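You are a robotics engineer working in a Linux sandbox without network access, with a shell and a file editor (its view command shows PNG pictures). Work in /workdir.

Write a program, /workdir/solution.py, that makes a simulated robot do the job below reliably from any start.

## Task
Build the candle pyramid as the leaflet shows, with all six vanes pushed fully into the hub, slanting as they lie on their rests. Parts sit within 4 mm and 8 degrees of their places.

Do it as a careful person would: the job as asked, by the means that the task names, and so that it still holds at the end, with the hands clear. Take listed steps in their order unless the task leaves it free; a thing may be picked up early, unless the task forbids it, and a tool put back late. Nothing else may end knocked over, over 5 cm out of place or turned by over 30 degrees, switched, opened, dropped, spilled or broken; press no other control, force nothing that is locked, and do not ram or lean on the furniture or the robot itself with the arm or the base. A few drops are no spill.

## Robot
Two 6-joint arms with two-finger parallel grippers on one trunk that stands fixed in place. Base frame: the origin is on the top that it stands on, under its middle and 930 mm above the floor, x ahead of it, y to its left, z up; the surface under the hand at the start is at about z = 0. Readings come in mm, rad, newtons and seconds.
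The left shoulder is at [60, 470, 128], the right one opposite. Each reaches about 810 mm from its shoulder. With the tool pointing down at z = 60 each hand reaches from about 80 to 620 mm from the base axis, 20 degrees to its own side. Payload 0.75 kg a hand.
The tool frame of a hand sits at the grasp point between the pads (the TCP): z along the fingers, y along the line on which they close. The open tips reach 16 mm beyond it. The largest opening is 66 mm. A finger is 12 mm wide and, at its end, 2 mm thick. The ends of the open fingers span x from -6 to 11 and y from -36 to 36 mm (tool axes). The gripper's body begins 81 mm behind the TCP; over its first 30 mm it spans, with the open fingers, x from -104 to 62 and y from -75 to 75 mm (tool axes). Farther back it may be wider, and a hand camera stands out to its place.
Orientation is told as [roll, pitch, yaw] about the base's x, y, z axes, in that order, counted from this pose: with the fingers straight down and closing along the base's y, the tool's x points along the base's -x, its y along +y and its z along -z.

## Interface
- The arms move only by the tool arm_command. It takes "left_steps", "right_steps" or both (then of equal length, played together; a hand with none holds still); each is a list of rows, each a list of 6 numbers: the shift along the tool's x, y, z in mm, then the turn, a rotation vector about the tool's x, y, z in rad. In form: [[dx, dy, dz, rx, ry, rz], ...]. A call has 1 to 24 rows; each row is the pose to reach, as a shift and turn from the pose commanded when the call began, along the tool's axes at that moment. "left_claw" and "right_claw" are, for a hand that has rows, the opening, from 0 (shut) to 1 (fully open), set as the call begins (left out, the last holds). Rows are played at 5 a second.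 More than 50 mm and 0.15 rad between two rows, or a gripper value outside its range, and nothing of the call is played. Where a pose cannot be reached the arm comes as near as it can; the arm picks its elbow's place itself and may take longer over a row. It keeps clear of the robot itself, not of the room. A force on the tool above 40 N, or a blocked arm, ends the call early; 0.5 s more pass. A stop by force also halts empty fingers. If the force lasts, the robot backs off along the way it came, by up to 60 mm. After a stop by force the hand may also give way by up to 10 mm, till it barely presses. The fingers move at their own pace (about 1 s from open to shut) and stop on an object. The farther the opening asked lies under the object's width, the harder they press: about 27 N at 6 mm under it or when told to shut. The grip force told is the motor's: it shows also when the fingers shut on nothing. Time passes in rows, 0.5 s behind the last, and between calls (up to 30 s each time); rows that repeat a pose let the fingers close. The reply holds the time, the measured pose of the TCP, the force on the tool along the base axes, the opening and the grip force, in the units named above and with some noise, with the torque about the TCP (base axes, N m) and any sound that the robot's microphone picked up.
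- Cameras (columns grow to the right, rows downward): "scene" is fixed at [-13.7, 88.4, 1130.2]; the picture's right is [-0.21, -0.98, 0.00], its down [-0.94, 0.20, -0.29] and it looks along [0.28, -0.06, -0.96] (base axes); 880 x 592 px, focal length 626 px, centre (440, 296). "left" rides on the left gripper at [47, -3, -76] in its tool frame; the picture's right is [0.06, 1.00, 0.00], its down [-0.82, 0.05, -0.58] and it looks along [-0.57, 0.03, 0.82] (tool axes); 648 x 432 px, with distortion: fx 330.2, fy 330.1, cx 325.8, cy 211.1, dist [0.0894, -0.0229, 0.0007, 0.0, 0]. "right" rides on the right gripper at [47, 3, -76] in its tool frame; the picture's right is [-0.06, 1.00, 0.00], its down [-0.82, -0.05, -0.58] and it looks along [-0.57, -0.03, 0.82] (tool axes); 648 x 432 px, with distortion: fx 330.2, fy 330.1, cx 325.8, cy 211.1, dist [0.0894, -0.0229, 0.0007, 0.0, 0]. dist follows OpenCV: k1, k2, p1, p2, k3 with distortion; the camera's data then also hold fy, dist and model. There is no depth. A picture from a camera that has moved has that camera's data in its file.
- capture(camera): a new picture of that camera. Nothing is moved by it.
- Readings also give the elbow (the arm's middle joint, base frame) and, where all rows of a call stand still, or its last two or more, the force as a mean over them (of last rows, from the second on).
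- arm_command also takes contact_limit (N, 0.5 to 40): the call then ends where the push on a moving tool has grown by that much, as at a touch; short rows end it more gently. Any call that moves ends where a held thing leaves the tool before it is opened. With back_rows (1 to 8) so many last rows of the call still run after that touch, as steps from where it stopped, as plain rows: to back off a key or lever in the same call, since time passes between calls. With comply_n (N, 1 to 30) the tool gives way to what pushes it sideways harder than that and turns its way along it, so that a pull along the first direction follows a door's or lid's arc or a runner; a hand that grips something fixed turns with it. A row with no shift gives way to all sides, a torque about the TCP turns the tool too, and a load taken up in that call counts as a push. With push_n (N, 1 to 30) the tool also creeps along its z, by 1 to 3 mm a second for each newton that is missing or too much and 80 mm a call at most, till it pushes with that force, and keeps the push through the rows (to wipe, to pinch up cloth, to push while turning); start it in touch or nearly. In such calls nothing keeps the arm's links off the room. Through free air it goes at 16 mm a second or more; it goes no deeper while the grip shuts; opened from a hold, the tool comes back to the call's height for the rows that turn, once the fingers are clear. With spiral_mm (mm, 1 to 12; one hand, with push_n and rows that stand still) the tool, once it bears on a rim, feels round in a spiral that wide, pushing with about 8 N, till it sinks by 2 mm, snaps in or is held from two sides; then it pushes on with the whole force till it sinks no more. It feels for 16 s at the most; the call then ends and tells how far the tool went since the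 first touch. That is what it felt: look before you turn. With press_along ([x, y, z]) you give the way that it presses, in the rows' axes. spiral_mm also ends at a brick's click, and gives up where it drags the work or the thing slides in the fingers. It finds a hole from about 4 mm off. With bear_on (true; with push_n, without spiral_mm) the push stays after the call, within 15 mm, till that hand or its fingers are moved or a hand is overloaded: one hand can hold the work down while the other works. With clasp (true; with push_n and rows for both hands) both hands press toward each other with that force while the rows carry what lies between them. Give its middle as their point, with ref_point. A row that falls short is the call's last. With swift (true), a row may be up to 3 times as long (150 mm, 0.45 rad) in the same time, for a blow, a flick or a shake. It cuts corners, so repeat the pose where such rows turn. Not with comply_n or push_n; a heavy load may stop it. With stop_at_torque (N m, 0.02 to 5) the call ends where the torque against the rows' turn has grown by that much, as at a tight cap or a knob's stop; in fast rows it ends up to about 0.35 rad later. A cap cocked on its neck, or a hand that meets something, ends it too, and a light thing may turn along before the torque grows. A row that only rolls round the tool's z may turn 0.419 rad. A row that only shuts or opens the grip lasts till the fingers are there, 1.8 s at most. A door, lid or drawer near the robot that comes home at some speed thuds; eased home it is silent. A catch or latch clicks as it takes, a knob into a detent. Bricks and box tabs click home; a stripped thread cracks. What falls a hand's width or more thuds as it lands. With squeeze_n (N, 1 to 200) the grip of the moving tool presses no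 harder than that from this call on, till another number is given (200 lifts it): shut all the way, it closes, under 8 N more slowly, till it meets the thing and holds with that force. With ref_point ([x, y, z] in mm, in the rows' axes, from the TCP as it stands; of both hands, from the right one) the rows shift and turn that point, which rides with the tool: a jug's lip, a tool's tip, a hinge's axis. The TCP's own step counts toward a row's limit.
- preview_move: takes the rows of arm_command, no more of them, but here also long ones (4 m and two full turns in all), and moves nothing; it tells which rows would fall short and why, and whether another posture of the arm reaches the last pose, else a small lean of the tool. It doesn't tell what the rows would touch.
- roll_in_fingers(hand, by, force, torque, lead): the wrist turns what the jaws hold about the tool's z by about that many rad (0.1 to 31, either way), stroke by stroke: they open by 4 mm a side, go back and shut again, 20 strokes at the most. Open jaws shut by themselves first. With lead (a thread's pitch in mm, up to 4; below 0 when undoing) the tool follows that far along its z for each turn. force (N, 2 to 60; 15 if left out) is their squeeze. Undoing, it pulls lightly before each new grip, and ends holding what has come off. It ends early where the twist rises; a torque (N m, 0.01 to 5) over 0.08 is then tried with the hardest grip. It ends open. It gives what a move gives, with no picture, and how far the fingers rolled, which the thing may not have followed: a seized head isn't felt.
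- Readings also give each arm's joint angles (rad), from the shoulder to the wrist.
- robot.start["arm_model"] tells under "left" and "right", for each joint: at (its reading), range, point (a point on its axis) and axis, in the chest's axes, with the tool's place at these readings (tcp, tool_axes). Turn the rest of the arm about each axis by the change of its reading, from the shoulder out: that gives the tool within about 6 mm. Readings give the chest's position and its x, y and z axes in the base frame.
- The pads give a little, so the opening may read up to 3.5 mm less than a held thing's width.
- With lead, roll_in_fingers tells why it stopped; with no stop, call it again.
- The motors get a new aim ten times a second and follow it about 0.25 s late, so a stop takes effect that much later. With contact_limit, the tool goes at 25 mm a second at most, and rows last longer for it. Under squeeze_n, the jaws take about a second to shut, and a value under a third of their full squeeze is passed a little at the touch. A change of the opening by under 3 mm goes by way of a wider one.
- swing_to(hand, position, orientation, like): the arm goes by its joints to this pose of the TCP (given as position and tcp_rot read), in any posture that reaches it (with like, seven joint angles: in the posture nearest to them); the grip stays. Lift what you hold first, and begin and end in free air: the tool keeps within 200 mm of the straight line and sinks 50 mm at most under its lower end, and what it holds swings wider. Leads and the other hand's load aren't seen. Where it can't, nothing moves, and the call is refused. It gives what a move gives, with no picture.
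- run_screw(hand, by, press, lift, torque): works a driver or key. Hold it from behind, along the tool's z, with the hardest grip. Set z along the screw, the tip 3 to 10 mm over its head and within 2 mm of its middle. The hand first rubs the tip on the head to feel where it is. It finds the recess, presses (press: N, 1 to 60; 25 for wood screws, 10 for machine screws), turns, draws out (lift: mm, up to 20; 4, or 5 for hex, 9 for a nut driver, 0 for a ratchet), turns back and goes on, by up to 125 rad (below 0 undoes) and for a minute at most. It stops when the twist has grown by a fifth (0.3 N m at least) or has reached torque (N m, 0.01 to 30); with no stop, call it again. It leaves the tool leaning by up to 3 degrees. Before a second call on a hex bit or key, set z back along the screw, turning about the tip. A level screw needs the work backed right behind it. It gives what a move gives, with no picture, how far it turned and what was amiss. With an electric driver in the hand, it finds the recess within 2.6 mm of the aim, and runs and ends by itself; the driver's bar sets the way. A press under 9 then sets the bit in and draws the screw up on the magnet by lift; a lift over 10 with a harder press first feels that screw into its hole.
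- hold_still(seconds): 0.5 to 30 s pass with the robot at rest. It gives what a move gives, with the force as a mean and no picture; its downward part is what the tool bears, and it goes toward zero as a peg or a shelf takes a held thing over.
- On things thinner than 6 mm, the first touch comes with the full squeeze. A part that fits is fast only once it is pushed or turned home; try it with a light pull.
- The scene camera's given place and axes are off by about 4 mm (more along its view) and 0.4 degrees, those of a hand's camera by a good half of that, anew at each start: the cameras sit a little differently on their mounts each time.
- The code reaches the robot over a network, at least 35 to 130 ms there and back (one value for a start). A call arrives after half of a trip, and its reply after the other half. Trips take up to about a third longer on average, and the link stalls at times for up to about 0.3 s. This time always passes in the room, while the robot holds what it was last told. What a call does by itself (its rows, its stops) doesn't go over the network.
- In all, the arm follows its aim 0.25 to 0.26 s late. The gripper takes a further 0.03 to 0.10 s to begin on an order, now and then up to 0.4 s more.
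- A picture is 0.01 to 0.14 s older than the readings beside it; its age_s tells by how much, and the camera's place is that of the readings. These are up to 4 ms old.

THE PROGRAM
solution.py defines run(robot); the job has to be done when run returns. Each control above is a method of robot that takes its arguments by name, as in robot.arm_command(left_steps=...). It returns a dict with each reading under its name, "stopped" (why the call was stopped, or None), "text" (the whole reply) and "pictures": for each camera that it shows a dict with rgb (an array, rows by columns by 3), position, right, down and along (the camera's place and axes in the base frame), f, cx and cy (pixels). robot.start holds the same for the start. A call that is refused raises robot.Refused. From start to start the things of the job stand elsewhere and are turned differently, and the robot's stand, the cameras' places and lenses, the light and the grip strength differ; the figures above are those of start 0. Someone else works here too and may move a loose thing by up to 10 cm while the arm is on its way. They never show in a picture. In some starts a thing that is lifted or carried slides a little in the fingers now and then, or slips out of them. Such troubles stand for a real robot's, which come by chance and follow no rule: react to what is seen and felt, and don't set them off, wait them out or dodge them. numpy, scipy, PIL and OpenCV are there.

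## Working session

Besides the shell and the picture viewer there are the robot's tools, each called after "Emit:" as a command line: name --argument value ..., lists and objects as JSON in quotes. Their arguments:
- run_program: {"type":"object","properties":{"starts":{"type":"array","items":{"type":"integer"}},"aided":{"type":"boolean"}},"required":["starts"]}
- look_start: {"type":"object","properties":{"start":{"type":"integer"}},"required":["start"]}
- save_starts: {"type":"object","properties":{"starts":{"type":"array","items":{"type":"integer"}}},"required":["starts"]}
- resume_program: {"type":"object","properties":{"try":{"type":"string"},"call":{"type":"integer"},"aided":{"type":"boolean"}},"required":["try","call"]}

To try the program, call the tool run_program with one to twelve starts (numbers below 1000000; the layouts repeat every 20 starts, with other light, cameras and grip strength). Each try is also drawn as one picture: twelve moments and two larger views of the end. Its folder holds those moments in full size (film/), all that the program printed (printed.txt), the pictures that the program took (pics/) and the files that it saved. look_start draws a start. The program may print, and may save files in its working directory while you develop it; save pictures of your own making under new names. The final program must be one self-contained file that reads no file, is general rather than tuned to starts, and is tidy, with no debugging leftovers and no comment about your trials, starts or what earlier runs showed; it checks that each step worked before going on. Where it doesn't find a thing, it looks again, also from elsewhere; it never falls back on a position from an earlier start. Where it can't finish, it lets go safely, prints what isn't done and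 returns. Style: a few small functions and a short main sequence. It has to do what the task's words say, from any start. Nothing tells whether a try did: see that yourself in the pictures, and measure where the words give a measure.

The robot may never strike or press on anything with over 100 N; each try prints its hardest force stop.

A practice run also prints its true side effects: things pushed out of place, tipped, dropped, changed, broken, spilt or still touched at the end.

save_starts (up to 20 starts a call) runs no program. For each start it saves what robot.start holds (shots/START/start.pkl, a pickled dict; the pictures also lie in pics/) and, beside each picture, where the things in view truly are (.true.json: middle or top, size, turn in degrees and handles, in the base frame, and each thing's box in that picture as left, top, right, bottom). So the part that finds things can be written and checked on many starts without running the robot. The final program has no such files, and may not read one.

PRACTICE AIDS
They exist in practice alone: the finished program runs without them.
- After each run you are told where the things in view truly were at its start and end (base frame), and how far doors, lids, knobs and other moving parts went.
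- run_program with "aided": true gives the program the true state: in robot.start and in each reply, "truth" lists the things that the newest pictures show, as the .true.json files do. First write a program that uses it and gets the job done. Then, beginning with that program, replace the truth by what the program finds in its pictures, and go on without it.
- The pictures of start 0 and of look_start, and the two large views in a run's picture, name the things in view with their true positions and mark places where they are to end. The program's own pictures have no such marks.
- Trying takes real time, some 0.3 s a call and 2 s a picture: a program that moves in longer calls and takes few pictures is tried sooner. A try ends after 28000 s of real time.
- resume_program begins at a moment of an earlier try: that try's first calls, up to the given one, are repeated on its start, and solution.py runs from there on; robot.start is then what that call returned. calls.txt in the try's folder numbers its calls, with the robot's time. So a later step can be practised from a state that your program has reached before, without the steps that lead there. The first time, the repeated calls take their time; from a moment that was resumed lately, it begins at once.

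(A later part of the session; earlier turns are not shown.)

```bash
cd /workdir; cat src/j_job.py; cat src/c_model.py
```

```text
# ---------------------------------------------------------------- the job

def survey(bench):
    """Find the mat and the loose parts, and learn where the hands truly are."""
    find_mat(bench)
    for arm in bench.arms:
        park(bench, arm)
    find_mat(bench)
    spot_lost(bench, scene_view(bench))
    for arm in bench.arms:
        calibrate_camera(bench.robot, arm)
        look_around(bench, arm, SURVEY)


def turn_to_face(bench, direction):
    """The turn of the hub that brings a direction round to where the right arm puts vanes in best."""
    shoulder = (bench.stand.T @ bench.right.shoulder)[:3, 3] - bench.base.T[:3, 3]
    return wrap(heading(shoulder) - rad(8) - heading(direction))


def facing_costs(bench, poses, holes):
    """A cost for how far from the right arm the nearest of so many holes round each pose faces."""
    return np.array([(wrap(turn_to_face(bench, T[:3, 0]), 2 * np.pi / holes) / 0.35) ** 2 for T in poses])


def place_for(bench, part):
    base, turntable, hub = bench.base, bench.turntable, bench.hub
    others = [p for p in bench.parts if p.kind is part.kind and p is not part]
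    if part.kind is TURNTABLE:
        seats = turned_about(pose(SHAFT_FOOT * Z), 24)
        return Place(base, seats, BEARING_TOP - SHAFT_FOOT, costs=facing_costs(bench, seats, 3))
    if part.kind is SINGER:
        holes = free_seats(turntable, [pose(hole - SINGER_PEG * Z) for hole in SINGER_HOLES], others)
        seats = [T for hole in holes for T in turned_about(hole, 24)]
        return Place(turntable, seats, SINGER_PEG)
    if part.kind is PILLAR:
        holes = free_seats(base, [pose(hole + PILLAR_FOOT * Z) for hole in PILLAR_HOLES], others)
        seats = [T for hole in holes for T in turned_about(hole, 24)]
        return Place(base, seats, PILLAR_PEG, costs=np.repeat(np.arange(len(holes)) * 3.0, 24))
    if part.kind is CROSS:
        seats = turned_about(pose(CROSS_FOOT * Z, rot(np.pi / 4 * Z)), 4)
        return Place(base, seats, SHAFT_FOOT + SHAFT_LENGTH - CROSS_FOOT)
    if part.kind is HUB:
        seats = turned_about(pose(HUB_FOOT * Z), 24)
        return Place(base, seats, SHAFT_FOOT + SHAFT_LENGTH - HUB_FOOT, costs=facing_costs(bench, seats, 6))
    seats = free_seats(hub, SOCKETS, others)
    return Place(hub, seats, SOCKET_DEPTH, -X, facing_costs(bench, hub.world() @ seats, 1))


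def free_hand(bench, arm):
    """Leave the part in the hole that it is well into, or else lay it down."""
    part, place = arm.held, place_for(bench, arm.held)
    seat = place.entered(part)
    if seat is not None and place.shortfall(seat, part)[0] < place.depth - 4:
        let_go(arm, part)
    else:
        put_aside(bench, arm)
    part.sure = False


def fit_part(bench, part):
    """Find a part, grip it and put it in; one that sits in its hole already is only pushed home."""
    arm, views = next((arm for arm in bench.arms if arm.held is part), None), []
    if arm and (part.setbacks % 3 == 0 or seat_for(bench, arm, place_for(bench, part)) is None):
        free_hand(bench, arm)
        arm = None
    if not arm and part.kind is SINGER:
        find_turn(bench, bench.turntable, [scene_view(bench)] + look(bench, bench.arms).views)
    if not part.found:
        search(bench, part)
    if part.parent is bench.hub:
        return
    if not arm and not part.sure:
        views = examine(bench, part)
    at_hub = part.kind is VANE and not arm and norm(part.world()[:3, 3] - bench.hub.middle()) < HUB_FLAT + 3
    if at_hub:
        find_turn(bench, bench.hub, views)
    place = place_for(bench, part)
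    seat = place.entered(part)
    if seat is not None:
        place = place.only(seat)
    if not arm:
        if judge(part, place) or part.parent is bench.hub:
            return
        if at_hub:
            part.sure = False
            raise Failed('a vane is at the hub but in no free socket')
        arm = pick(bench, part, place, [bench.right] if part.kind is VANE else bench.arms, views)
        if seat is None:
            lift(arm)
    {VANE: VaneInsertion, CROSS: ShaftInsertion, HUB: ShaftInsertion}.get(part.kind, Insertion)(bench, arm, place).run()


def play(part):
    """How far a part may have shifted in its hole."""
    if part.kind is not VANE:
        return part.spread([0.4, 0.4, 2], 1.5, 0 * Z)
    return part.spread([2, 0.4, 0.4], 1.5, 0 * Z) if part.fitted else part.spread([3.5, 0.4, 0.4], [1.5, 4, 2], 0 * Z)


def recheck(bench, group):
    """Look with both hands whether these parts, all in their holes on one holder, are home."""
    holder, before = group[0].parent, [p.T for p in group]
    doubts = {holder: holder.spread(1, [2, 2, 6])} if isinstance(holder, Part) else {}
    doubts.update({p: play(p) for p in group})
    fit = look(bench, bench.arms, doubts)
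    if holder in doubts and fit.support(*group)[0] < 0.5:
        for part, T in zip(group, before):
            part.T = T
        find_turn(bench, holder, fit.views)
        fit = look(bench, bench.arms, doubts)
    for part, T in zip(group, before):
        part.sure = not missing(fit, part)
        if part.sure and not borne_out(fit, part):
            part.T = T
        judge(part, place_for(bench, part))


def inspect(bench, group):
    """See that none of a group's parts has been shifted while the others went in."""
    points = np.array([p.middle() for p in group])
    for arm in bench.arms:
        others = ghost(bench.other(arm), bench.other(arm).tool())
        go(bench, arm, viewpoint(bench, arm, points, 260, 55, avoid=others))
    recheck(bench, group)


def hover(bench, vane, poses):
    """Bring the right hand over the first of the poses, see how the vane stands, and shut the fingers."""
    arm = bench.right
    points = apply(vane.world(), np.outer([16, 30, 50], X))
    watch(bench, arm, [*poses, *(backed(T, 45) for T in poses)], points, FULL_OPENING)
    go(bench, arm, backed(poses[0], 50))
    recheck(bench, bench.riders(bench.hub)[1:])
    if vane.parent is not bench.hub:
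        raise Failed('a vane was not seen in its socket')
    arm.grip(0)


def withdraw(bench, T):
    bench.right.move(T, 8.0)
    bench.right.move(backed(T, 50), 20.0)
    bench.right.grip(FULL_OPENING)
    recheck(bench, bench.riders(bench.hub)[1:])


def facing(bench, vane, angle=0.0):
    """Level axes at the foot of the shaft, with x so far round from the vane."""
    return shifted(turn((heading(vane.world()[:3, 0]) + angle) * Z), bench.base.T[:3, 3])


def press_home(bench, vane):
    """Push a vane in with a finger at its outer end, lifting that end on the way lest the stem jam."""
    def stroke():
        x, _, z = apply(inv(facing(bench, vane)) @ vane.world(), VANE_LENGTH * X)
        home, high = apply(SOCKETS[0], VANE_LENGTH * X)[0], max(z + 6, HUB_FOOT + SOCKET_HEIGHT + 9)
        return [facing(bench, vane) @ pose([out, 0, up], tool_axes(180, 35)) @ pose([9, 0, 4])
                for out, up in ((x + 20, z - 2), (x + 3, z - 1), (home - 4, high), (home + 20, high))]

    hover(bench, vane, stroke())
    start, touch, end, clear = stroke()
    for T, pace in ((start, 12.0), (touch, 6.0), (end, 4.0)):
        bench.right.move(T, pace)
    vane.T = min(SOCKETS, key=lambda T: norm(offset(T, vane.T)[3:])) @ turn(rad(3) * Y)
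    withdraw(bench, clear)
    if not vane.fitted:
        raise Failed('a vane is not fully in after a push')


def turn_rotor(bench, vane):
    """Turn the hub with a fingertip at the side of a vane, till the next socket faces the right arm."""
    def finger(angle):
        return facing(bench, vane, angle) @ grasp([88, 0, HUB_FOOT], 180, 20, 0, 0)

    def arc():
        angle = turn_to_face(bench, vane.world()[:3, 0]) - np.pi / 3
        return angle, [finger(a) for a in np.linspace(rad(33), angle + rad(14.5), 9)]

    hover(bench, vane, arc()[1][::4])
    angle, poses = arc()
    bench.right.move(poses[0], 12.0)
    bench.right.follow(bench.right.reach(poses), 5.0)
    bench.hub.T = turn(angle * Z) @ bench.hub.T
    withdraw(bench, finger(rad(25)))
    if facing_vane(bench) is vane:
        raise Failed('the hub did not turn')


def facing_vane(bench):
    """The vane, if any, in the socket that faces the right arm."""
    socket = min(bench.hub.world() @ SOCKETS, key=lambda T: abs(turn_to_face(bench, T[:3, 0])))
    return next((p for p in bench.riders(bench.hub)[1:] if p.world()[:3, 0] @ socket[:3, 0] > 0.9), None)


def next_step(bench, group):
    """What to do next, and with which part: one in hand or in doubt comes first, then a lost or a lying one."""
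    loose = [p for p in group if not p.fitted and p.parent is not bench.hub]
    urgent = [p for p in loose if p.parent or p.found and not p.sure]
    vane = facing_vane(bench) if group is bench.vanes else None
    if not urgent and vane:
        return turn_rotor if vane.fitted else press_home, vane
    held = [arm.held for arm in bench.arms if arm.held]
    return fit_part, min(held or urgent or loose, key=lambda p: (p.setbacks // 2, p.found, p.world()[2, 2] > 0.5))


def regroup(bench):
    """After a setback, shun the present postures, and open the empty hands so that their cameras see all."""
    for arm in bench.arms:
        arm.mishaps.append(arm.q)
        if not arm.held and arm.width < FULL_OPENING - 10:
            with contextlib.suppress(Failed):
                park(bench, arm)
                arm.grip(FULL_OPENING)


def fit_group(bench, group):
    for _ in range(6 * len(group) + 4):
        if all(p.fitted for p in group):
            return
        act, part = next_step(bench, group)
        try:
            act(bench, part)
            for arm in bench.arms:
                arm.mishaps.clear()
            if len(group) > 1 and all(p.fitted for p in group):
                inspect(bench, group)
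        except Failed as problem:
            print('Setback:', problem)
            part.setbacks += 1
            regroup(bench)
    if not all(p.fitted for p in group):
        raise Failed(f'the {group[0].kind.name} step could not be finished')


def build(bench):
    for group in ([bench.turntable], bench.singers, bench.pillars, [bench.cross], [bench.hub], bench.vanes):
        fit_group(bench, group)


def finish(bench):
    """Lay down what is still held, take the hands clear and say what is not done."""
    for arm in bench.arms:
        try:
            if arm.held:
                free_hand(bench, arm)
            park(bench, arm)
        except Failed as problem:
            print('While clearing the hands:', problem)
    missing = collections.Counter(p.kind.name for p in bench.parts if not p.fitted)
    print('Not in place: ' + ', '.join(f'{n} x {name}' for name, n in missing.items()) if missing else 'The pyramid is built.')


def run(robot):
    bench = Bench(robot)
    try:
        survey(bench)
        build(bench)
    except Exception as problem:
        print('Stopped:', problem)
    finish(bench)


# ---------------------------------------------------------------- the kit (origin: the table under the base's middle)

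MAT_TOP, BASE_TOP, BEARING_TOP = 12.0, 32.0, 36.0
MAT_X, MAT_Y = (-150, 215), (-375, 375)
PILLAR_LENGTH, PILLAR_PEG = 132.0, 11.0
SHAFT_LENGTH, DISC_TOP = 157.0, 23.4
SINGER_PEG, CROSS_THICKNESS = 9.0, 12.0
HUB_FLAT, SOCKET_HEIGHT, SOCKET_DEPTH, VANE_LENGTH = 22.0, 11.0, 13.8, 110.0
SHAFT_FOOT, PILLAR_FOOT, CROSS_FOOT, HUB_FOOT = 24.4, 21.0, 142.0, 166.0
PILLAR_HOLES = [85 * level(rad(a)) for a in (-45, 45, -135, 135)]
SINGER_HOLES = [38 * level(rad(a)) + DISC_TOP * Z for a in (0, 120, 240)]
SOCKETS = [turn(rad(a) * Z) @ pose([HUB_FLAT - SOCKET_DEPTH, 0, SOCKET_HEIGHT]) for a in range(0, 360, 60)]
PILLAR_RACK = [pose([x, 345, 15]) for x in (-90, -30, 30, 90)]
VANE_RESTS = [pose([x, y, 30], rot(-np.pi / 2 * Z)) for y in (-130, -262) for x in (40, -30, -100)]
CROSS_REST = pose([112, 215, MAT_TOP], rot(np.pi / 4 * Z))


def ground_level(x, y):
    """The height of the mat where a point is well over it, and else that of the table."""
    return MAT_TOP * ((MAT_X[0] + 4 < x) & (x < MAT_X[1] - 4) & (MAT_Y[0] + 4 < y) & (y < MAT_Y[1] - 4))


def room_shape():
    """The table, and the space that the leaflet, the wall and the carton take up."""
    s = Shape().box('table', (-360, 480), (-900, 900), (-40, 0), edges=False)
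    s.block('unknown', [(x, y, z) for x, z in ((250, 0), (375, 290), (430, 290), (430, 0)) for y in (-275, 225)])
    s.box('unknown', (430, 500), (-900, 900), (0, 900), edges=False)
    return s.box('unknown', (-400, 430), (-900, -598), (0, 215), edges=False)


def lamp_shape():
    return Shape().box('unknown', (-270, 430), (262, 570), (535, 850), edges=False)


def mat_shape():
    s = Shape().box('mat', MAT_X, MAT_Y, (0, MAT_TOP - 1))
    s.box('mat', np.add(MAT_X, (1.5, -1.5)), np.add(MAT_Y, (1.5, -1.5)), (0, MAT_TOP), edges=False)
    return s.box('paper', (-146.2, -132), (-65.2, 65.2), (MAT_TOP, MAT_TOP + 0.1))


def racks_shape():
    s = Shape().box('pine', (-110, 110), (330, 360), (MAT_TOP, 26))
    s.box('pine', (-100, -40), (175, 235), (MAT_TOP, 28)).hole(-70, 205, 28, 3.2, 'knot')
    s.box('pine', (115, 145), (-270, -110), (MAT_TOP, 24))
    for y in (-130, -190, -250):
        s.hole(130, y, 24, 4.4, 'knot')
    for rest in VANE_RESTS:
        T = shifted(rest, -rest[2, 3] * Z)
        s.box('pine', (2.5, 12), (-8, 8), (MAT_TOP, 26), T)
        for ys in ((-8, -5), (5, 8)):
            s.box('pine', (2.5, 12), ys, (26, 28), T)
        s.box('pine', (85.5, 95), (-23, -19.2), (MAT_TOP, 23.3), T)
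        s.box('pine', (85.5, 95), (3.5, 11.9), (MAT_TOP, 33), T)
    return s


def base_shape():
    s = Shape().lathe('walnut', [(105, MAT_TOP), (105, BASE_TOP)])
    s.lathe('brass', [(16, BASE_TOP), (16, BEARING_TOP)]).hole(0, 0, BEARING_TOP, 3.1)
    for k, hole in enumerate(PILLAR_HOLES):
        ring = 88 * level(k * np.pi / 2)
        s.lathe('brass', [(10, BASE_TOP), (10, 41)], pose(ring)).hole(*ring[:2], 41, 6.8)
        s.hole(*hole[:2], BASE_TOP, 6.1)
    return s


def turntable_shape():
    s = Shape().lathe('green', [(56, 11.8), (56, DISC_TOP)]).lathe('steel', [(1, 0), (3, 3), (3, 11.8)])
    s.lathe('steel', [(3, DISC_TOP), (3, SHAFT_LENGTH - 2.2), (0.6, SHAFT_LENGTH)])
    for hole in SINGER_HOLES:
        s.hole(*hole, 4.2)
    return s


def singer_shape():
    s = Shape().lathe('pine', [(2.8, 0), (4, 1.2), (4, SINGER_PEG)])
    s.lathe('red', [(9.9, SINGER_PEG), (10, 27.2), (9.3, 33.2), (4.5, 41.4)])
    s.lathe('pine', [(4.5, 41.4), (6.4, 42.2), (7.2, 45.7), (6, 51)])
    return s.lathe('black', [(9.5, 51), (9.7, 52.2), (5.9, 52.2), (5.9, 59.9)])


def pillar_shape():
    half = [(4.2, 0), (6, 2), (6, PILLAR_PEG), (10, PILLAR_PEG), (10, 21), (7.2, 26.2), (10.2, 32), (10.2, 35),
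            (7.2, 41.1), (10, 44.9)]
    return Shape().lathe('pine', half + [(r, PILLAR_LENGTH - z) for r, z in half[::-1]])


def cross_shape():
    s = Shape()
    bar = [(100, 7), (94, 13), (-94, 13), (-100, 7), (-100, -7), (-94, -13), (94, -13), (100, -7)]
    for k in range(2):
        s.prism('walnut', bar, 0, CROSS_THICKNESS, turn(k * np.pi / 2 * Z))
    for k in range(4):
        s.hole(*85 * level(k * np.pi / 2)[:2], CROSS_THICKNESS, 6.3)
    s.hole(0, 0, CROSS_THICKNESS, 3.5)
    return s


def hub_shape():
    corners = [HUB_FLAT / np.cos(np.pi / 6) * level(rad(a))[:2] for a in range(30, 360, 60)]
    s = Shape().prism('red', corners, 0, 22).lathe('red', [(7.7, 22), (7.7, 37.3), (5, 40)])
    s.hole(0, 0, 0, 3.2, 'socket')
    for k in range(6):
        s.box('socket', (SOCKET_HEIGHT - 4.1, SOCKET_HEIGHT + 4.1), (-4.3, 4.3), (HUB_FLAT - 0.02, HUB_FLAT + 0.02),
              turn(k * np.pi / 3 * Z) @ turn(-np.pi / 2 * Y))
    return s


def vane_shape():
    blade = [(36, -9), (98, -20), (VANE_LENGTH, -13), (VANE_LENGTH, 13), (98, 20), (36, 9)]
    return Shape().box('pine', (0, 42), (-4, 4), (-3.8, 3.8)).prism('pine', blade, -1.1, 1.1, turn(rad(30) * X))


def rotor_shape():
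    """The space that the vanes sweep."""
    return Shape().lathe('unknown', [(120, HUB_FOOT - 8), (120, HUB_FOOT + 24)])


# ---------------------------------------------------------------- the robot's body

def stand_shape():
    s = Shape().lathe('unknown', [(48, 0), (48, 100)])
    s.lathe('unknown', [(24, 100), (24, 500)], turn(-0.2 * Y))
    for y in (-470, 470):
        s.lathe('robot', [(105, 0), (105, 15), (65, 15), (65, 130)], pose([60, y, 0]))
    return s


def shoulders_shape():
    """The space round the shoulders that the robot keeps its hands out of."""
    outline = [(107, 70), (107, 118), (86, 170)]
    return Shape().lathe('unknown', outline, pose([60, -470, 0])).lathe('unknown', outline, pose([60, 470, 0]))


def finger_shape(side):
    """A finger, from its inner face; only the edges that show sharply are given."""
    c = np.array([(8.2, 0, 16), (-1.85, 0, 16), (8.2, 1.5, 16), (-1.85, 1.5, 16),
                  (22.5, 7, -55), (-27.3, 7, -55), (22.5, 32.6, -55), (-27.3, 32.6, -55)]) * [1, side, 1]
    s = Shape().block('robot', c)
    for a, b in ((0, 1), (1, 5), (2, 6)):
        s.line(c[a], c[b])
    s.corners = np.vstack([c[:4] + (c[4:] - c[:4]) * share for share in np.linspace(0, 1, 18)])
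    s.lathe('robot', [(9.6, 7), (9.6, 30)], pose([15.5, 0, -47]) @ turn(-side * np.pi / 2 * X), edges=False)
    return s.box('robot', (-27, 23), (7 * side, 30 * side), (-68, -55), edges=False)


def gripper_shape():
    s = Shape().box('robot', (-27, 22), (-75, 75), (-105, -68)).box('robot', (22, 62), (-13, 13), (-98, -66))
    s.box('robot', (-107, -55), (-27, 27), (-147, -99)).box('robot', (-55, 25), (-24, 24), (-150, -105))
    return s.box('robot', (-32, 34), (-31, 31), (-215, -150))


def link_shape():
    return Shape().box('robot', (-28, 28), (-32, 32), (-25, 325))
```

```bash
cd /workdir; cat src/g_bench.py; cat src/e_arm.py
```

```text
# ---------------------------------------------------------------- the bench: what stands where, and looking at it

class Bench:
    def __init__(self, robot):
        self.robot = robot
        self.stand = Frame(pose([-330, 0, 0]), stand_shape())
        self.shoulders = Frame(pose(), shoulders_shape(), self.stand)
        self.room, self.lamp, self.mat, self.racks, self.base = (
            Frame(pose(), shape()) for shape in (room_shape, lamp_shape, mat_shape, racks_shape, base_shape))
        self.turntable, self.hub, self.cross = Part(TURNTABLE), Part(HUB), Part(CROSS, CROSS_REST)
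        self.singers = [Part(SINGER) for _ in SINGER_HOLES]
        self.pillars = [Part(PILLAR, T) for T in PILLAR_RACK]
        self.vanes = [Part(VANE, T) for T in VANE_RESTS]
        self.parts = [self.turntable, self.hub, *self.singers, *self.pillars, self.cross, *self.vanes]
        self.left, self.right = self.arms = [Arm(robot, name, self.stand) for name in ('left', 'right')]
        self.scene_error = pose()

    def other(self, arm):
        return self.right if arm is self.left else self.left

    def things(self):
        return [self.lamp, self.shoulders, self.room, self.stand, *self.landmarks()] + [p for p in self.parts if p.found]

    def bodies(self):
        """What hides things in a picture."""
        return self.things()[2:] + self.left.bodies + self.right.bodies

    def obstacles(self, arm):
        return [b for b in self.things() if arm.hand not in b.chain()] + self.other(arm).bodies

    def riders(self, part):
        """The part and all that is fitted to it."""
        return [p for p in [self.base, *self.parts] if part in p.chain()]

    def landmarks(self):
        return [self.mat, self.racks, self.base]


def scene_view(bench, picture=None):
    picture = picture or bench.robot.capture(camera='scene')['pictures']['scene']
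    return View(picture, camera_pose(picture) @ bench.scene_error, bench.stand, bench.bodies())


def hand_view(bench, arm):
    picture = bench.robot.capture(camera=arm.name)['pictures'][arm.name]
    arm.take_reading(camera_pose(picture) @ inv(arm.nominal_camera))
    return View(picture, arm.camera.T, arm.hand, bench.bodies())


def find_mat(bench):
    """Find where the robot stands to the mat, from the scene camera."""
    view = scene_view(bench)
    marks = bench.landmarks() + [p for p in bench.parts if p.found]
    view.bodies = [bench.room, *marks]
    rough = Fit([view], marks, {bench.stand: spread([60, 60, 0], [0, 0, 1.5])})
    rough.sweep()
    rough.sweep(0.25)
    for arm in bench.arms:
        arm.show()
    view.bodies = bench.bodies()
    fit = Fit([view], marks, {bench.stand: spread([10, 10, 0], [0, 0, 0.7]), view: spread([3, 3, 6], 0.4)}).refine()
    bench.scene_error = bench.scene_error @ inv(fit.prior[1]) @ view.T
    for arm in bench.arms:
        arm.show()
    if fit.support(*marks)[0] < 0.5:
        raise Failed('the mat was not found')


def calibrate_camera(robot, arm):
    """Find how the hand's camera sits on its mount from the open fingers in its pictures."""
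    arm.grip(FULL_OPENING)
    reading = arm.tool_reading(robot.hold_still(seconds=2))
    pictures = [robot.capture(camera=arm.name)['pictures'][arm.name], robot.start['pictures'][arm.name]]
    arm.nominal_camera = inv(reading) @ camera_pose(pictures[0])
    fingers = [Frame(f.T, f.shape) for f in arm.fingers]
    arm.camera.T = arm.nominal_camera
    fit = Fit([View(p, pose(), arm.camera, fingers) for p in pictures], fingers,
              {arm.camera: spread([1.5, 1.5, 2.5], 0.2)})
    fit.sweep()
    fit.refine()


def fit_roughly(views, subjects, frame, root):
    fit = Fit(views, subjects, {frame: root})
    if fit.sweep() > 3:
        fit.sweep(0.5)
    fit.refine((6, 3))


def look(bench, arms, doubts=None, earlier=()):
    """Take a picture with each of these hands, and fit the hands, the base and the doubted parts to them."""
    views, doubts = [hand_view(bench, arm) for arm in arms], doubts or {}
    roots = {arm.hand: np.linalg.cholesky(arm.doubt()[1]) for arm in arms}
    fit = Fit(views + list(earlier), bench.landmarks() + list(doubts),
              {**roots, bench.base: spread([0.4, 0.4, 0], [0, 0, 0.2]), **doubts})
    marks = bench.landmarks() + [p for p in bench.parts if p.sure and p not in doubts and p.parent is None]
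    for arm, view in zip(arms, views):
        fit_roughly([view], marks, arm.hand, 1.5 * roots[arm.hand])
    for part, root in doubts.items():
        fit_roughly(fit.views, bench.riders(part), part, root)
    fit.refine((3, 2))
    seen = [(arm, arm.hand.T, fit.doubt(arm.hand)) for arm in arms]
    for view in views:
        view.freeze([b for arm in bench.arms for b in arm.bodies])
    for arm, T, covariance in seen:
        arm.learn(T, covariance)
    if fit.expected(bench.base) > 60 and fit.support(bench.base)[0] < 0.3:
        follow_base(bench, views)
    return fit


def follow_base(bench, views):
    """Find the base anew; if it stands elsewhere, the step in hand is given up."""
    base, before, scene = bench.base, bench.base.T, scene_view(bench)
    for shown, shift, tilt in (([scene], 45, 0), ([scene], 3, 15), ([scene, *views], 2, 2)):
        fit = Fit(shown, bench.riders(base), {base: spread([shift, shift, 0], [0, 0, tilt])})
        fit.sweep()
        fit.refine((5, 3, 2))
    if fit.support(base)[0] > 0.5 and norm(offset(before, base.T)[:3]) > 2:
        raise Failed('the base has been moved')
    base.T = before


def peek(bench, doubts):
    """Fit the doubted parts alone to a picture from each hand, for when the whole pyramid may be leaning."""
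    views = [hand_view(bench, arm) for arm in bench.arms]
    fit = Fit(views, list(doubts), doubts)
    for part, root in doubts.items():
        fit_roughly(views, bench.riders(part), part, root)
    return fit.refine((3, 2))


def borne_out(fit, part):
    """Whether the pictures show the part's edges; where these are faint, its colour must fill its outline."""
    share, count = fit.support(part)
    return count > 12 and (share > 0.45 or share > 0.2 and fit.filled(part) > 0.8)


def missing(fit, part):
    """Whether the part should show well in the pictures, and does not."""
    return fit.expected(part) > 40 and fit.support(part)[0] < 0.25 and fit.filled(part) < 0.5


def find_holes(turntable, views):
    """Turn the empty turntable about its shaft till its holes lie on the dark spots of its disc."""
    angles = rad(np.arange(-60, 60, 2))
    ring = np.array([0 * X] + [6.8 * level(k * np.pi / 3) for k in range(6)])
    points = apply(turntable.world(), [rot(a * Z) @ hole + ring for a in angles for hole in SINGER_HOLES])
    darkness = np.zeros(len(points))
    for view in views:
        pixels, away = view.project(points), points[:, 0] - view.eye()
        light = np.log(lookup(view.rgb, pixels)[..., 1] + 5)
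        clear = cast(view.bodies, view.eye(), unit(away))[0] > np.linalg.norm(away, axis=1) - 5
        darkness += np.clip(light[:, 1:].min(1) - light[:, 0], 0, 0.6) * (clear & view.inside(pixels).all(1))
    turntable.T = turntable.T @ turn(angles[np.argmax(darkness.reshape(-1, 3).sum(1) - 0.05 * abs(angles))] * Z)
    Fit(views, [turntable], {turntable: turntable.spread(0.3, [0.3, 0.3, 3])}).refine((5, 3, 2))


def find_turn(bench, holder, views):
    """See if the turntable or the hub is turned as thought, and else try it at every turn about the shaft."""
    riders, start = bench.riders(holder), holder.T
    if riders == [bench.turntable]:
        return find_holes(holder, views)
    results = [(12, start)]
    for angle in rad(np.arange(0, 360, 20)):
        holder.T = start @ turn(angle * Z)
        fit = Fit(views, riders, {holder: holder.spread(0.5, [1, 1, 5])})
        fit.sweep(budget=400)
        share, count = fit.refine((5, 3, 2)).support(*(riders[1:] or riders))
        results.append((share * share * count * (share > 0.4) * (1 if np.cos(angle) > 0.9 else 0.75), holder.T))
        if angle == 0 and share > 0.55 and count > 40:
            break
    holder.T = max(results, key=lambda r: r[0])[1]


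def find_in_hand(part, seen):
    """Try a held part swung, rolled or slid between the pads; True if the pictures bear that out better than `seen`."""
    def score(fit):
        return fit.merit(part) * fit.filled(part)

    def settle(T, sweep):
        part.T, pivot = T, PAD - T[:3, 3]
        if sweep:
            fit = Fit(seen.views, [part], {part: np.kron(np.eye(2), T[:3, :3].T) @ spread([7, 0, 7], [0, 3.5, 0], pivot)})
            fit.sweep()
            fit.sweep(0.5, 1000)
        fit = Fit(seen.views, [part], {part: part.spread(2, 4, pivot @ T[:3, :3])}).refine((6, 3, 2))
        return score(fit), borne_out(fit, part) and fit.filled(part) > 0.35, part.T

    start, to_beat = part.T, 1.3 * score(seen) * borne_out(seen, part)
    swung = [pose(PAD, rot(rad(a) * Y)) @ pose(-PAD) @ start for a in (0, -12, 12, -25, 25, -40, 40, -55, 55, -70, 70)]
    rolled = [start @ turn(rad(a) * X) for a in (-30, -15, 15, 30) if part.kind is VANE]
    best = max((settle(T, True) for T in swung + rolled), key=lambda r: r[0])[2]
    slid = [best @ pose(d * unit(part.kind.middle)) for d in range(-20, 21, 4)]
    merit, sound, best = max((settle(T, False) for T in slid), key=lambda r: r[0])
    moved = norm(apply(best, part.kind.middle) - apply(start, part.kind.middle))
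    part.T = best if sound and merit > to_beat and (moved > 2 or norm(offset(start, best)[3:]) > rad(4)) else start
    return part.T is best


def find_in_socket(bench, view, vane):
    """See if a lost vane sits in a socket that was thought to be free."""
    seats = free_seats(bench.hub, SOCKETS, bench.vanes)
    view.bodies.append(vane)
    for seat in seats:
        vane.parent, vane.T = bench.hub, seat
        fit = Fit([view], [vane], {vane: vane.spread(3, 3)})
        fit.sweep()
        if fit.refine((3, 2)).support(vane)[0] > 0.4 and fit.filled(vane) > 0.7:
            vane.T, vane.found, vane.sure = seat, True, True
            return True
    view.bodies.remove(vane)
    vane.lose()
    return False


def free_seats(holder, seats, parts):
    """The seats on a holder that none of these parts has taken."""
    return [T for T in seats
            if all(norm(apply(T, p.kind.middle) - apply(p.T, p.kind.middle)) > 35 for p in parts if p.parent is holder)]


def identify(bench, views, part):
    """Fit the part to the patch of its colour in the last view; True if the pictures bear that out."""
    part.ride(None)
    for view in views:
        view.bodies = [b for b in view.bodies if b is not part] + [part]
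    tried, results, found = [], [(0, 0, part.T)], recognise(views[-1], part)
    for score, T in [(found[0][0] if found else 1, part.T)] + found:
        doubtful = max(results, key=lambda r: r[0])[1] < 0.9
        if len(tried) < (60 if doubtful else 6) and all(differ(part.kind, T, other) for other in tried):
            tried.append(T)
            part.T = T
            fit = Fit(views, [part], {part: part.spread(4, 9)})
            fit.sweep(budget=3000)
            fit.sweep(0.5, 1000)
            results.append((fit.refine((6, 3, 2)).merit(part) * score * borne_out(fit, part), fit.support(part)[0], part.T))
    best, _, part.T = max(results, key=lambda r: r[0])
    part.found = part.sure = best > 0
    if part.kind.two_sided and part.T[2, 2] < 0:
        part.flip()
    part.unsink(views[-1].eye(), 30)
    return part.sure


def differ(kind, A, B):
    turned = angle_between(A[:3, 2], B[:3, 2]) if kind.round else deg(norm(offset(A, B)[3:]))
    return turned > 15 or norm(apply(A, kind.middle) - apply(B, kind.middle)) > kind.radius / 2


def spot_lost(bench, view):
    """Give a rough place to each lost part that shows in the view."""
    for part in bench.parts:
        found = [] if part.found else recognise(view, part)
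        if found:
            part.T, part.found, part.sure = found[0][1], True, False
            view.bodies.append(part)


# ---------------------------------------------------------------- the arms

UPPER_ARM, FOREARM, HAND, BEND = 305.85, 300.0, 199.75, np.arctan2(59.55, 300)
LOWEST = np.array([-3.0, -1.75, 0.36, -3.0, 0.2, -3.0])
HIGHEST = np.array([3.0, 1.18, 2.95, 3.0, 2.1, 3.0])
PARKED = rad([0, -48, 124, 0, 85, 0])
POINTING_DOWN = np.diag([-1.0, 1.0, -1.0])
FULL_OPENING = 66.0


def tool_axes(azimuth, lean=0, roll=0):
    """Fingers that lean from straight down toward the azimuth, then roll (degrees)."""
    return rot(rad(azimuth) * Z) @ rot(-rad(lean) * Y) @ POINTING_DOWN @ rot(rad(roll) * Z)


def links(q):
    """The upper arm, forearm and tool for these joint angles, from the shoulder."""
    swing = rot(q[0] * Z)
    upper, fore = swing @ rot((q[1] + BEND) * Y), swing @ rot((q[1] + q[2]) * Y)
    elbow, tool = UPPER_ARM * upper[:, 2], fore @ rot(q[3] * Z) @ rot(q[4] * Y) @ rot(q[5] * Z)
    return pose(R=upper), pose(elbow, fore), pose(elbow + FOREARM * fore[:, 2] + HAND * tool[:, 2], tool)


def joints(T):
    """The joint angles for one or many tool poses; the elbow is past its limit where they are out of reach."""
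    R = T[..., :3, :3]
    x, y, z = np.moveaxis(T[..., :3, 3] - HAND * R[..., 2], -1, 0)
    cos = (x * x + y * y + z * z - UPPER_ARM ** 2 - FOREARM ** 2) / (2 * UPPER_ARM * FOREARM)
    swing, bend = np.arctan2(y, x), np.arccos(np.clip(cos, -1, 1))
    upper = np.arctan2(np.hypot(x, y), z) - np.arctan2(FOREARM * np.sin(bend), UPPER_ARM + FOREARM * np.cos(bend))
    out = np.stack([np.cos(swing), np.sin(swing), 0 * swing], -1)
    along = out * np.sin(upper + bend)[..., None] + Z * np.cos(upper + bend)[..., None]
    aside = np.cross(Z, out)
    M = np.stack([np.cross(aside, along), aside, along], -2) @ R
    return np.stack([swing, upper - BEND, bend + BEND, np.arctan2(M[..., 1, 2], M[..., 0, 2]),
                     np.arccos(np.clip(M[..., 2, 2], -1, 1)), np.arctan2(M[..., 2, 1], -M[..., 2, 0])], -1)


def within_limits(q):
    return np.all((q > LOWEST) & (q < HIGHEST), -1)


def sag_and_friction(q):
    """By how much the joints give under the arm's weight, and by how much they trail when they move."""
    fore = np.sin(q[1] + q[2])
    load = max(np.sin(q[1] + BEND) + 0.55 * fore, 0)
    return rad([0, load, 0.55 * fore, 0, 0.1, 0]), rad([0.28, 0.15 + 0.45 * load, 0.42 * fore, 0.13, 0.15, 0.35])


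class Arm:
    """One arm: where it truly is, learnt from its camera, and moves that allow for its soft joints."""

    def __init__(self, robot, name, stand):
        self.robot, self.name, self.stand = robot, name, stand
        self.side = 1 if name == 'left' else -1
        self.shoulder = pose([60, 470 * self.side, 128])
        self.error = np.zeros(18)           # of the shoulder's pose, the joints' zeros and the tool's pose
        self.covariance = np.diag(np.r_[9, 9, 6, rad([0.4, 0.4, 0.4, 1.5, 1.5, 1.5, 2.5, 2.5, 2.5]),
                                        1.5, 1.5, 1.5, rad([0.3, 0.3, 0.3])] ** 2)
        self.upper, self.fore = Frame(pose(), link_shape()), Frame(pose(), link_shape())
        self.hand = Frame(pose(), gripper_shape())
        self.fingers = [Frame(pose(), finger_shape(side), self.hand) for side in (1, -1)]
        self.bodies = [*self.fingers, self.hand, self.fore, self.upper]
        self.camera = Frame(inv(self.tool_reading(robot.start)) @ camera_pose(robot.start['pictures'][name]))
        self.nominal_camera = self.camera.T
        self.aim, self.adrift, self.way = None, True, np.zeros(6)
        self.held, self.q, self.mishaps = None, None, []
        self.read(robot.start)

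    def tool_reading(self, reply):
        R = Rotation.from_euler('xyz', reply[self.name + '_tcp_rot']).as_matrix()
        return pose(reply[self.name + '_position'], R @ POINTING_DOWN)

    def read(self, reply):
        self.width, self.force = reply[self.name + '_gripper_width'], np.array(reply[self.name + '_wrist_force'])
        self.take_reading(self.tool_reading(reply))

    def take_reading(self, T):
        q = joints(inv(self.shoulder) @ T)
        moved = 0 if self.q is None else min(norm(q - self.q), 1.0)
        self.covariance[12:, 12:] += spread(0.3, 0.06) ** 2 * moved
        self.q = q
        self.show()

    def root(self, error):
        return self.stand.T @ self.shoulder @ step(error[:6])

    def tool(self, q=None, error=None):
        """The tool's true pose at these joint readings."""
        q, error = self.q if q is None else q, self.error if error is None else error
        return self.root(error) @ links(q + error[6:12])[2] @ step(error[12:])

    def joints_for(self, T):
        return joints(inv(self.root(self.error)) @ T @ inv(step(self.error[12:]))) - self.error[6:12]

    def show(self, q=None, width=None):
        """Set the arm's bodies as they would stand at these joints, or as they stand now."""
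        q, width = self.q if q is None else q, self.width if width is None else width
        self.upper.T, self.fore.T, hand = (self.root(self.error) @ T for T in links(q + self.error[6:12]))
        self.hand.T = hand @ step(self.error[12:])
        for finger, side in zip(self.fingers, (1, -1)):
            finger.T = pose([0, side * width / 2, 0])

    def doubt(self):
        """How the tool's pose hangs on the errors, and its covariance."""
        T = self.tool()
        A = np.array([offset(T, self.tool(error=self.error + 1e-5 * d)) for d in np.eye(18)]).T / 1e-5
        return A, A @ self.covariance @ A.T + spread(0.15, 0.03) ** 2

    def learn(self, T, covariance):
        """Take in the tool's pose as a picture has shown it."""
        A, before = self.doubt()
        gain = self.covariance @ A.T @ np.linalg.inv(before)
        self.error = self.error + gain @ offset(self.tool(), T)
        self.covariance = self.covariance - gain @ (before - covariance) @ gain.T
        self.show()

    def strain(self, q):
        """A cost for joints near their limits or near where a step went wrong; infinite out of reach."""
        near = np.clip(1 - np.minimum(q - LOWEST, HIGHEST - q) / [0.3, 0.3, 0.8, 0.3, 0.5, 0.3], 0, 1)
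        cost = np.sum(near ** 2 * [2, 2, 3, 2, 2, 2], -1) + 0.1 * q[..., 3] ** 2
        cost += sum(2 * np.exp(-np.sum((q - mishap) ** 2, -1) / 0.15) for mishap in self.mishaps)
        return np.where(within_limits(q), cost, np.inf)

    def command(self, rows, **options):
        try:
            reply = self.robot.arm_command(**{self.name + '_steps': np.asarray(rows, float).tolist()}, **options)
        except self.robot.Refused as refusal:
            self.adrift = True
            raise Failed(f'the {self.name} arm refused a move: {refusal}')
        trouble = reply['stopped'] or ('short by' in reply['text'] and 'a pose was out of reach')
        self.read(self.robot.hold_still(seconds=1) if trouble else reply)
        self.adrift |= bool(trouble)
        if self.held and self.width < 1.2:
            part, self.held = self.held, None
            part.last_place = part.middle()
            part.lose()
            raise Failed(f'the {part.kind.name} left the fingers')
        if trouble:
            raise Failed(f'the {self.name} arm was stopped: {trouble}')

    def take_up(self):
        """Make the commanded pose known again; where that is refused, the readings stand in for it."""
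        self.aim, self.way = self.q - sag_and_friction(self.q)[0], np.zeros(6)
        T = self.shoulder @ links(self.aim)[2]
        angles = Rotation.from_matrix(T[:3, :3] @ POINTING_DOWN).as_euler('xyz')
        with contextlib.suppress(self.robot.Refused):
            self.read(self.robot.swing_to(hand=self.name, position=T[:3, 3].tolist(), orientation=angles.tolist()))
            self.adrift = False

    def send(self, aims):
        for first in range(0, len(aims), 24):
            start, chunk = links(self.aim)[2], aims[first:first + 24]
            self.aim = chunk[-1]
            self.command([offset(start, links(q)[2]) for q in chunk])

    def follow(self, path, pace=45.0):
        """Go through these joint positions, by no more than `pace` mm a row."""
        if self.adrift:
            self.take_up()
        aims, last = [self.aim], self.q
        for q in path:
            sag, friction = sag_and_friction(q)
            self.way = np.clip(self.way + (q - last) / rad(0.15), -1, 1)
            aims += subdivide(aims[-1], q - sag + friction * self.way, pace)
            last = q
        self.send(aims[1:])

    def reach(self, poses):
        path = self.joints_for(np.array(poses))
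        if not within_limits(path).all():
            raise Failed(f'the {self.name} arm cannot reach')
        return path

    def move(self, T, pace):
        """Go straight to a tool pose."""
        start = self.tool()
        v = offset(start, T)
        count = int(max(norm(v[:3]) / (0.7 * pace), norm(v[3:]) / 0.1)) + 1
        self.follow(self.reach([start @ step(v * (k + 1) / count) for k in range(count)]), pace)

    def run_up(self, T, way):
        """Come to a pose along `way` with every joint moving, so that friction leaves much the same miss each time."""
        line = self.reach([shifted(T, -way * back) for back in (32, 24, 17, 11, 7, 4.5, 2.7, 1.2, 0)])
        span = line[-1] - line[0]
        extra = np.sign(span) * np.maximum(rad([0.5, 0.9, 0.7, 0.6, 0.6, 0.8]) - abs(span), 0)
        path = line - np.outer([1, 0.65, 0.3, 0, 0, 0, 0, 0, 0], extra)
        self.follow([line[2], path[0], *path])

    def ease(self):
        """Stop pressing and stay."""
        self.way = np.zeros(6)
        self.follow([self.q])

    def grip(self, width):
        self.command(np.zeros((1, 6)), **{self.name + '_claw': width / FULL_OPENING})


def subdivide(a, b, pace):
    """Joint positions from a to b that are each within a row's step of the last."""
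    for count in itertools.count(1):
        path = np.linspace(a, b, count + 1)
        tools = [links(q)[2] for q in path]
        steps = np.array([offset(A, B) for A, B in zip(tools, tools[1:])]).reshape(-1, 2, 3)
        if np.all(np.linalg.norm(steps, axis=2) < [pace, 0.14]):
            return list(path[1:])
```

```bash
cd /workdir; cat dev/t19.py dev/t20.py dev/bad.sh dev/mk.sh dev/x_drop.py; N=9 W=200 dev/bad.sh runs/023_start120 runs/023_start122
```

```text
"recognise + identify + plan on a saved hand look: list of (start, look, part index)"
exec(open('/workdir/dev/replay.py').read())
def desc(T): return 'az%.0f lean%.0f %s'%(deg(heading(T[:3,2])),angle_between(T[:3,2],-Z),'up' if T[2,0]>0 else 'dn')
ims=[]
for run,k,pi in eval(sys.argv[1]):
    run='021_start%d'%run if isinstance(run,int) else run
    b,arms,d=restore(run,k); part=b.parts[pi]; was=part.found
    v=look(b,arms[:1]).views[0]; t=time.time()
    if not was:
        found=recognise(v,part); print(run,'recognised',[(int(s),apply(T,part.kind.middle).round()) for s,T in found[:1]])
        if found: part.T=found[0][1]
    ok=identify(b,[v],part); f=Fit([v],[part],{part:part.spread(.01,.01)}).refine((2,))
    print(run,k,part.kind.name,ok,part.middle().round(),'tilt%.0f'%angle_between(part.T[:3,2],Z),'%.2f/%d'%f.support(part),'%.1fs'%(time.time()-t)); ims.append(draw(f.edges[0]))
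    if len(sys.argv)>2 and ok:
        t=time.time(); place=place_for(b,part); arms=[b.right] if part.kind is VANE else b.arms; part.lying=handy_lie(part)
        c,a,g=best_grasp(b,part,place,arms); print('   direct %.1f'%c,g is not None and desc(part.world()@g),end=' ')
        if c>AWKWARD:
            st=staging(b,part,place,arms,min(c-1.5,10)); print('stage',st and len(st.seats),end=' ')
            if st: c,a,g=best_grasp(b,part,st,b.arms); print('%.1f'%c,g is not None and (a.name,desc(part.world()@g),part.kind.width(g)),end=' ')
        print('%.0fs'%(time.time()-t),flush=True)
sheet(ims,'/tmp/a.png',3)
exec(open('/workdir/dev/replay.py').read())
def desc(T): return 'az%.0f lean%.0f %s'%(deg(heading(T[:3,2])),angle_between(T[:3,2],-Z),'up' if T[2,0]>0 else 'dn')
for run,k,pi in eval(sys.argv[1]):
    run='021_start%d'%run if isinstance(run,int) else run
    b,arms,d=restore(run,k); part=b.parts[pi]
    v=look(b,arms[:1]).views[0]; identify(b,[v],part); print(run,k,part.middle().round())
    n=0
    for arm in b.arms:
        for g,c in zip(part.kind.grasps,part.kind.grasp_costs):
            T=part.world()@g; s=arm.strain(arm.joints_for(T))
            if s<9 and T[2,2]<-.35:
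                r=reach_for(b,arm,part,g)[0]
                if r<99:
                    n+=1
                    if n<int(sys.argv[2]): print('  ',arm.name,desc(T),'rel',desc(g),'y-tilt %.0f'%deg(np.arcsin(T[2,1])),g[:3,3].round(),'%.1f %.1f %.1f'%(c,s,r))
    print('  feasible',n)
#!/bin/sh
# bad.sh RUN... : only the lines with setbacks, at most N per run
for r in "$@"; do W=${W:-210} dev/ev.sh $r | grep -E '####|<[a-zA-Z]' | grep -vE '^rot.*<swing left -?[0-9]>$|PLAN' | sed -E 's/( [TF]-?[0-9.]+)+//g; s/<swing /</g; s/ cpu[0-9.]+//g; s/<holes [^>]*>//g; s/  +/ /g' | grep -E '####|<' | awk '{k=$0; sub(/^[^:]*:/,"",k); if(!(k in s)){print; s[k]=1}}' | head -${N:-8}; done
#!/bin/sh
# mk.sh [resume-state] [extra file]: solution.py with development hooks
cd /workdir; (cat src/[a-y]_*.py dev/tools.py dev/state.py; echo "RESUME='$1'"; cat dev/debug.py $2) > solution.py; python3 -m py_compile solution.py
DROP={}; RNG=[None]
_go=go
def go(bench,arm,T,make_way=True):
    p=arm.held
    if p is None or DROP.get(p.kind.name) is None: return _go(bench,arm,T,make_way)
    DROP[p.kind.name]-=1
    if DROP[p.kind.name]>=0: return _go(bench,arm,T,make_way)
    del DROP[p.kind.name]
    path=route(bench,arm,arm.reach(T))
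    if path: arm.follow(path[:max(1,int(len(path)*RNG[0].uniform(.1,.95)))],48.)
    print('swing DROP',p.kind.name,p.middle().round(0))
    arm.grip(min(arm.width+12,66))
    F=bench.robot.r.b if type(bench.robot.r).__name__=='Fake' else None
    if F:
        f=F.parts[bench.parts.index(p)]; f.ride(None); R=f.kind.lies[40 if f.kind is TURNTABLE else -1] if f.kind is not VANE else rot(rad(-30)*X)
        f.T=pose([-85 if f.kind is TURNTABLE else 170,RNG[0].uniform(110,130) if f.kind is TURNTABLE else RNG[0].uniform(-40,40),12-((f.shape.skin-f.kind.middle)@R[2]).min()],R)@pose(-f.kind.middle)
    arm.grip(0)
_tr2=turn_rotor
def turn_rotor(bench,part):
    _tr2(bench,part)
    if DROP.get('forget') is not None and sum(v.fitted for v in bench.vanes)>DROP['forget']:
        del DROP['forget']; v=[v for v in bench.vanes if v.fitted][0]; v.lose(); v.setbacks=-1; print('swing FORGET')
_run2=run
def run(robot):
    RNG[0]=r=np.random.default_rng(int(abs(robot.start['pictures']['scene']['position'][0])*1000))
    n=dict(turntable=1,singer=3,pillar=4,cross=1,hub=1,vane=6)
    for k in r.choice(list(n),3,replace=False,p=[.15,.17,.17,.13,.13,.25]): DROP[str(k)]=int(r.integers(n[k]))
    if r.random()<.4: DROP['forget']=int(r.integers(1,4))
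    if type(robot).__name__=='Fake': DROP.clear(); DROP.update(pillar=1,hub=0,vane=1,forget=2)
    print('swing PLAN',DROP)
    _run2(robot)
#### runs/023_start120
#### runs/023_start122Traceback (most recent call last):
  File "<stdin>", line 4, in <module>
FileNotFoundError: [Errno 2] No such file or directory: '/workdir/runs/runs/023_start120/printed.txt'
Traceback (most recent call last):
  File "<stdin>", line 4, in <module>
FileNotFoundError: [Errno 2] No such file or directory: '/workdir/runs/runs/023_start122/printed.txt'
```

```bash
cd /workdir; cat dev/ev.sh; N=9 W=200 dev/bad.sh 023_start120 023_start122 023_start125 023_start135; ls runs/023_start120 | head -20
```

```text
#!/bin/sh
# ev.sh RUN : one line per part, with setbacks and notes
python3 - "$@" <<'P'
import sys,re
for run in sys.argv[1:]:
    print('####',run); out=''; last=None
    for l in open(f'/workdir/runs/{run}/'+('log.txt' if __import__('os').path.exists(f'/workdir/runs/{run}/log.txt') else 'printed.txt')):
        l=l.strip(); m=re.match(r'== state before (\w+) (\d+) call (\d+) t(\d+)',l)
        if m: out+='\n%s%s c%s t%s:'%(m[1][:3],m[2],m[3],m[4])
        elif l.startswith('grasp'): w=l.split(); out+=' '+w[2][0]+('NONE' if 'None' in l else '/'.join(re.findall(r'az\S+|lean\S+| up | dn ',l)).replace(' ',''))
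        elif l.startswith('gripped'): out+=' g'+l.split()[1]
        elif l.startswith('peek'): out+=' '+re.search(r'short (\S+)',l)[1]+('!' if 'REJ' in l else '')
        elif l.startswith('run_in -'): out+=' >'
        elif l.startswith('judged'): w=l.split(); out+='' if float(w[6])>30 else ' %s%s'%(w[2][0],w[4])
        elif l.startswith('!'): out+=' !'+re.sub(r"arm_command (None )?|call |out of reach, approached as far as the arm can: row \d+ |\(1 is at the shoulder\)",'',l[2:])[:75]
        elif l.startswith(('Setback','Stopped','Not in','The pyr','While','swing','staging','holes')): out+=' <'+l.replace('Setback: ','')[:50]+'>'
        elif l.startswith('identify') and 'False' in l: out+=' idF'
    seen=set()
    for l in out.split('\n'):
        if l not in seen: print(l[:int(__import__('os').environ.get('W',420))])
        seen.add(l)
P
#### 023_start120
tur0 c35 t50: laz-176/lean22/dn g5.0 <DROP turntable [-69. 116. 85.]> <the turntable left the fingers>
sin3 c117 t201: raz135/lean35/dn g18.2 <DROP singer [ 20. -227. 146.]> !132 ['heard: thud'] <the singer left the fingers>
sin3 c173 t284: lNONE <staging 17> lNONE <no grasp for the singer>
sin3 c183 t306: lNONE <staging 19> lNONE <no grasp for the singer>
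sin3 c193 t357: lNONE <staging 16> lNONE <no grasp for the singer>
sin3 c204 t424: lNONE <staging 18> lNONE <no grasp for the singer>
sin3 c271 t782: lNONE <staging 18> lNONE <no grasp for the singer> <Stopped: the singer step could not be finished> <Not in place: 1 x hub, 1 x singer, 4 x pillar, 1 x>
#### 023_start122
tur0 c35 t55: laz-151/lean25/dn g4.9 !46 stopped in row 7 (left hand): the held thing left the tool; the commande <the turntable left the fingers>
sin2 c84 t164: raz101/lean15/up g18.6 <DROP singer [ 124. -256. 121.]> <the singer left the fingers>
sin2 c177 t301: lNONE <staging 16> lNONE <no grasp for the singer>
sin2 c197 t366: lNONE <staging 17> lNONE <no grasp for the singer>
sin2 c218 t476: lNONE <staging 18> lNONE <no grasp for the singer>
sin2 c223 t501: lNONE <staging 19> lNONE <no grasp for the singer>
sin2 c273 t752: lNONE <staging 18> lNONE <no grasp for the singer> <Stopped: the singer step could not be finished> <Not in place: 1 x hub, 1 x singer, 4 x pillar, 1 x>
#### 023_start125
sin4 c141 t208: raz-46/lean35/dn g18.6 <DROP singer [ 90. -231. 112.]> <the singer left the fingers>
sin4 c159 t244: lNONE <staging 17> lNONE <no grasp for the singer>
sin4 c205 t436: lNONE <staging 18> lNONE <no grasp for the singer>
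sin4 c246 t641: lNONE <staging 16> lNONE <no grasp for the singer>
sin4 c251 t664: lNONE <staging 19> lNONE <no grasp for the singer>
sin4 c256 t686: lNONE <staging 19> lNONE <no grasp for the singer> <Stopped: the singer step could not be finished> <Not in place: 1 x hub, 1 x singer, 4 x pillar, 1 x>
#### 023_start135
tur0 c35 t49: raz83/lean35/dn g4.8 <slid [ 0. -0. -26.] [-0. 1. 1.]> > 11.9 > 11.8 > 5.2 0.0
sin2 c79 t129: lNONE <staging 17> raz180/lean0/up g18.4 raz119/lean44/up g18.6 <DROP singer [ 157. -222. 90.]> <the singer left the fingers>
sin2 c190 t306: lNONE <staging 17> lNONE <no grasp for the singer>
sin2 c200 t327: lNONE <staging 16> lNONE <no grasp for the singer>
sin2 c225 t453: lNONE <staging 18> lNONE <no grasp for the singer>
sin2 c240 t527: lNONE <staging 19> lNONE <no grasp for the singer>
sin2 c250 t581: lNONE <staging 22> lNONE <no grasp for the singer>
sin2 c255 t609: lNONE <staging 21> lNONE <no grasp for the singer>
K001.pkl
K002.pkl
K003.pkl
K004.pkl
K005.pkl
K006.pkl
K007.pkl
K008.pkl
K009.pkl
K010.pkl
K011.pkl
K012.pkl
K013.pkl
K014.pkl
K015.pkl
K016.pkl
K017.pkl
K018.pkl
K019.pkl
K020.pkl
```

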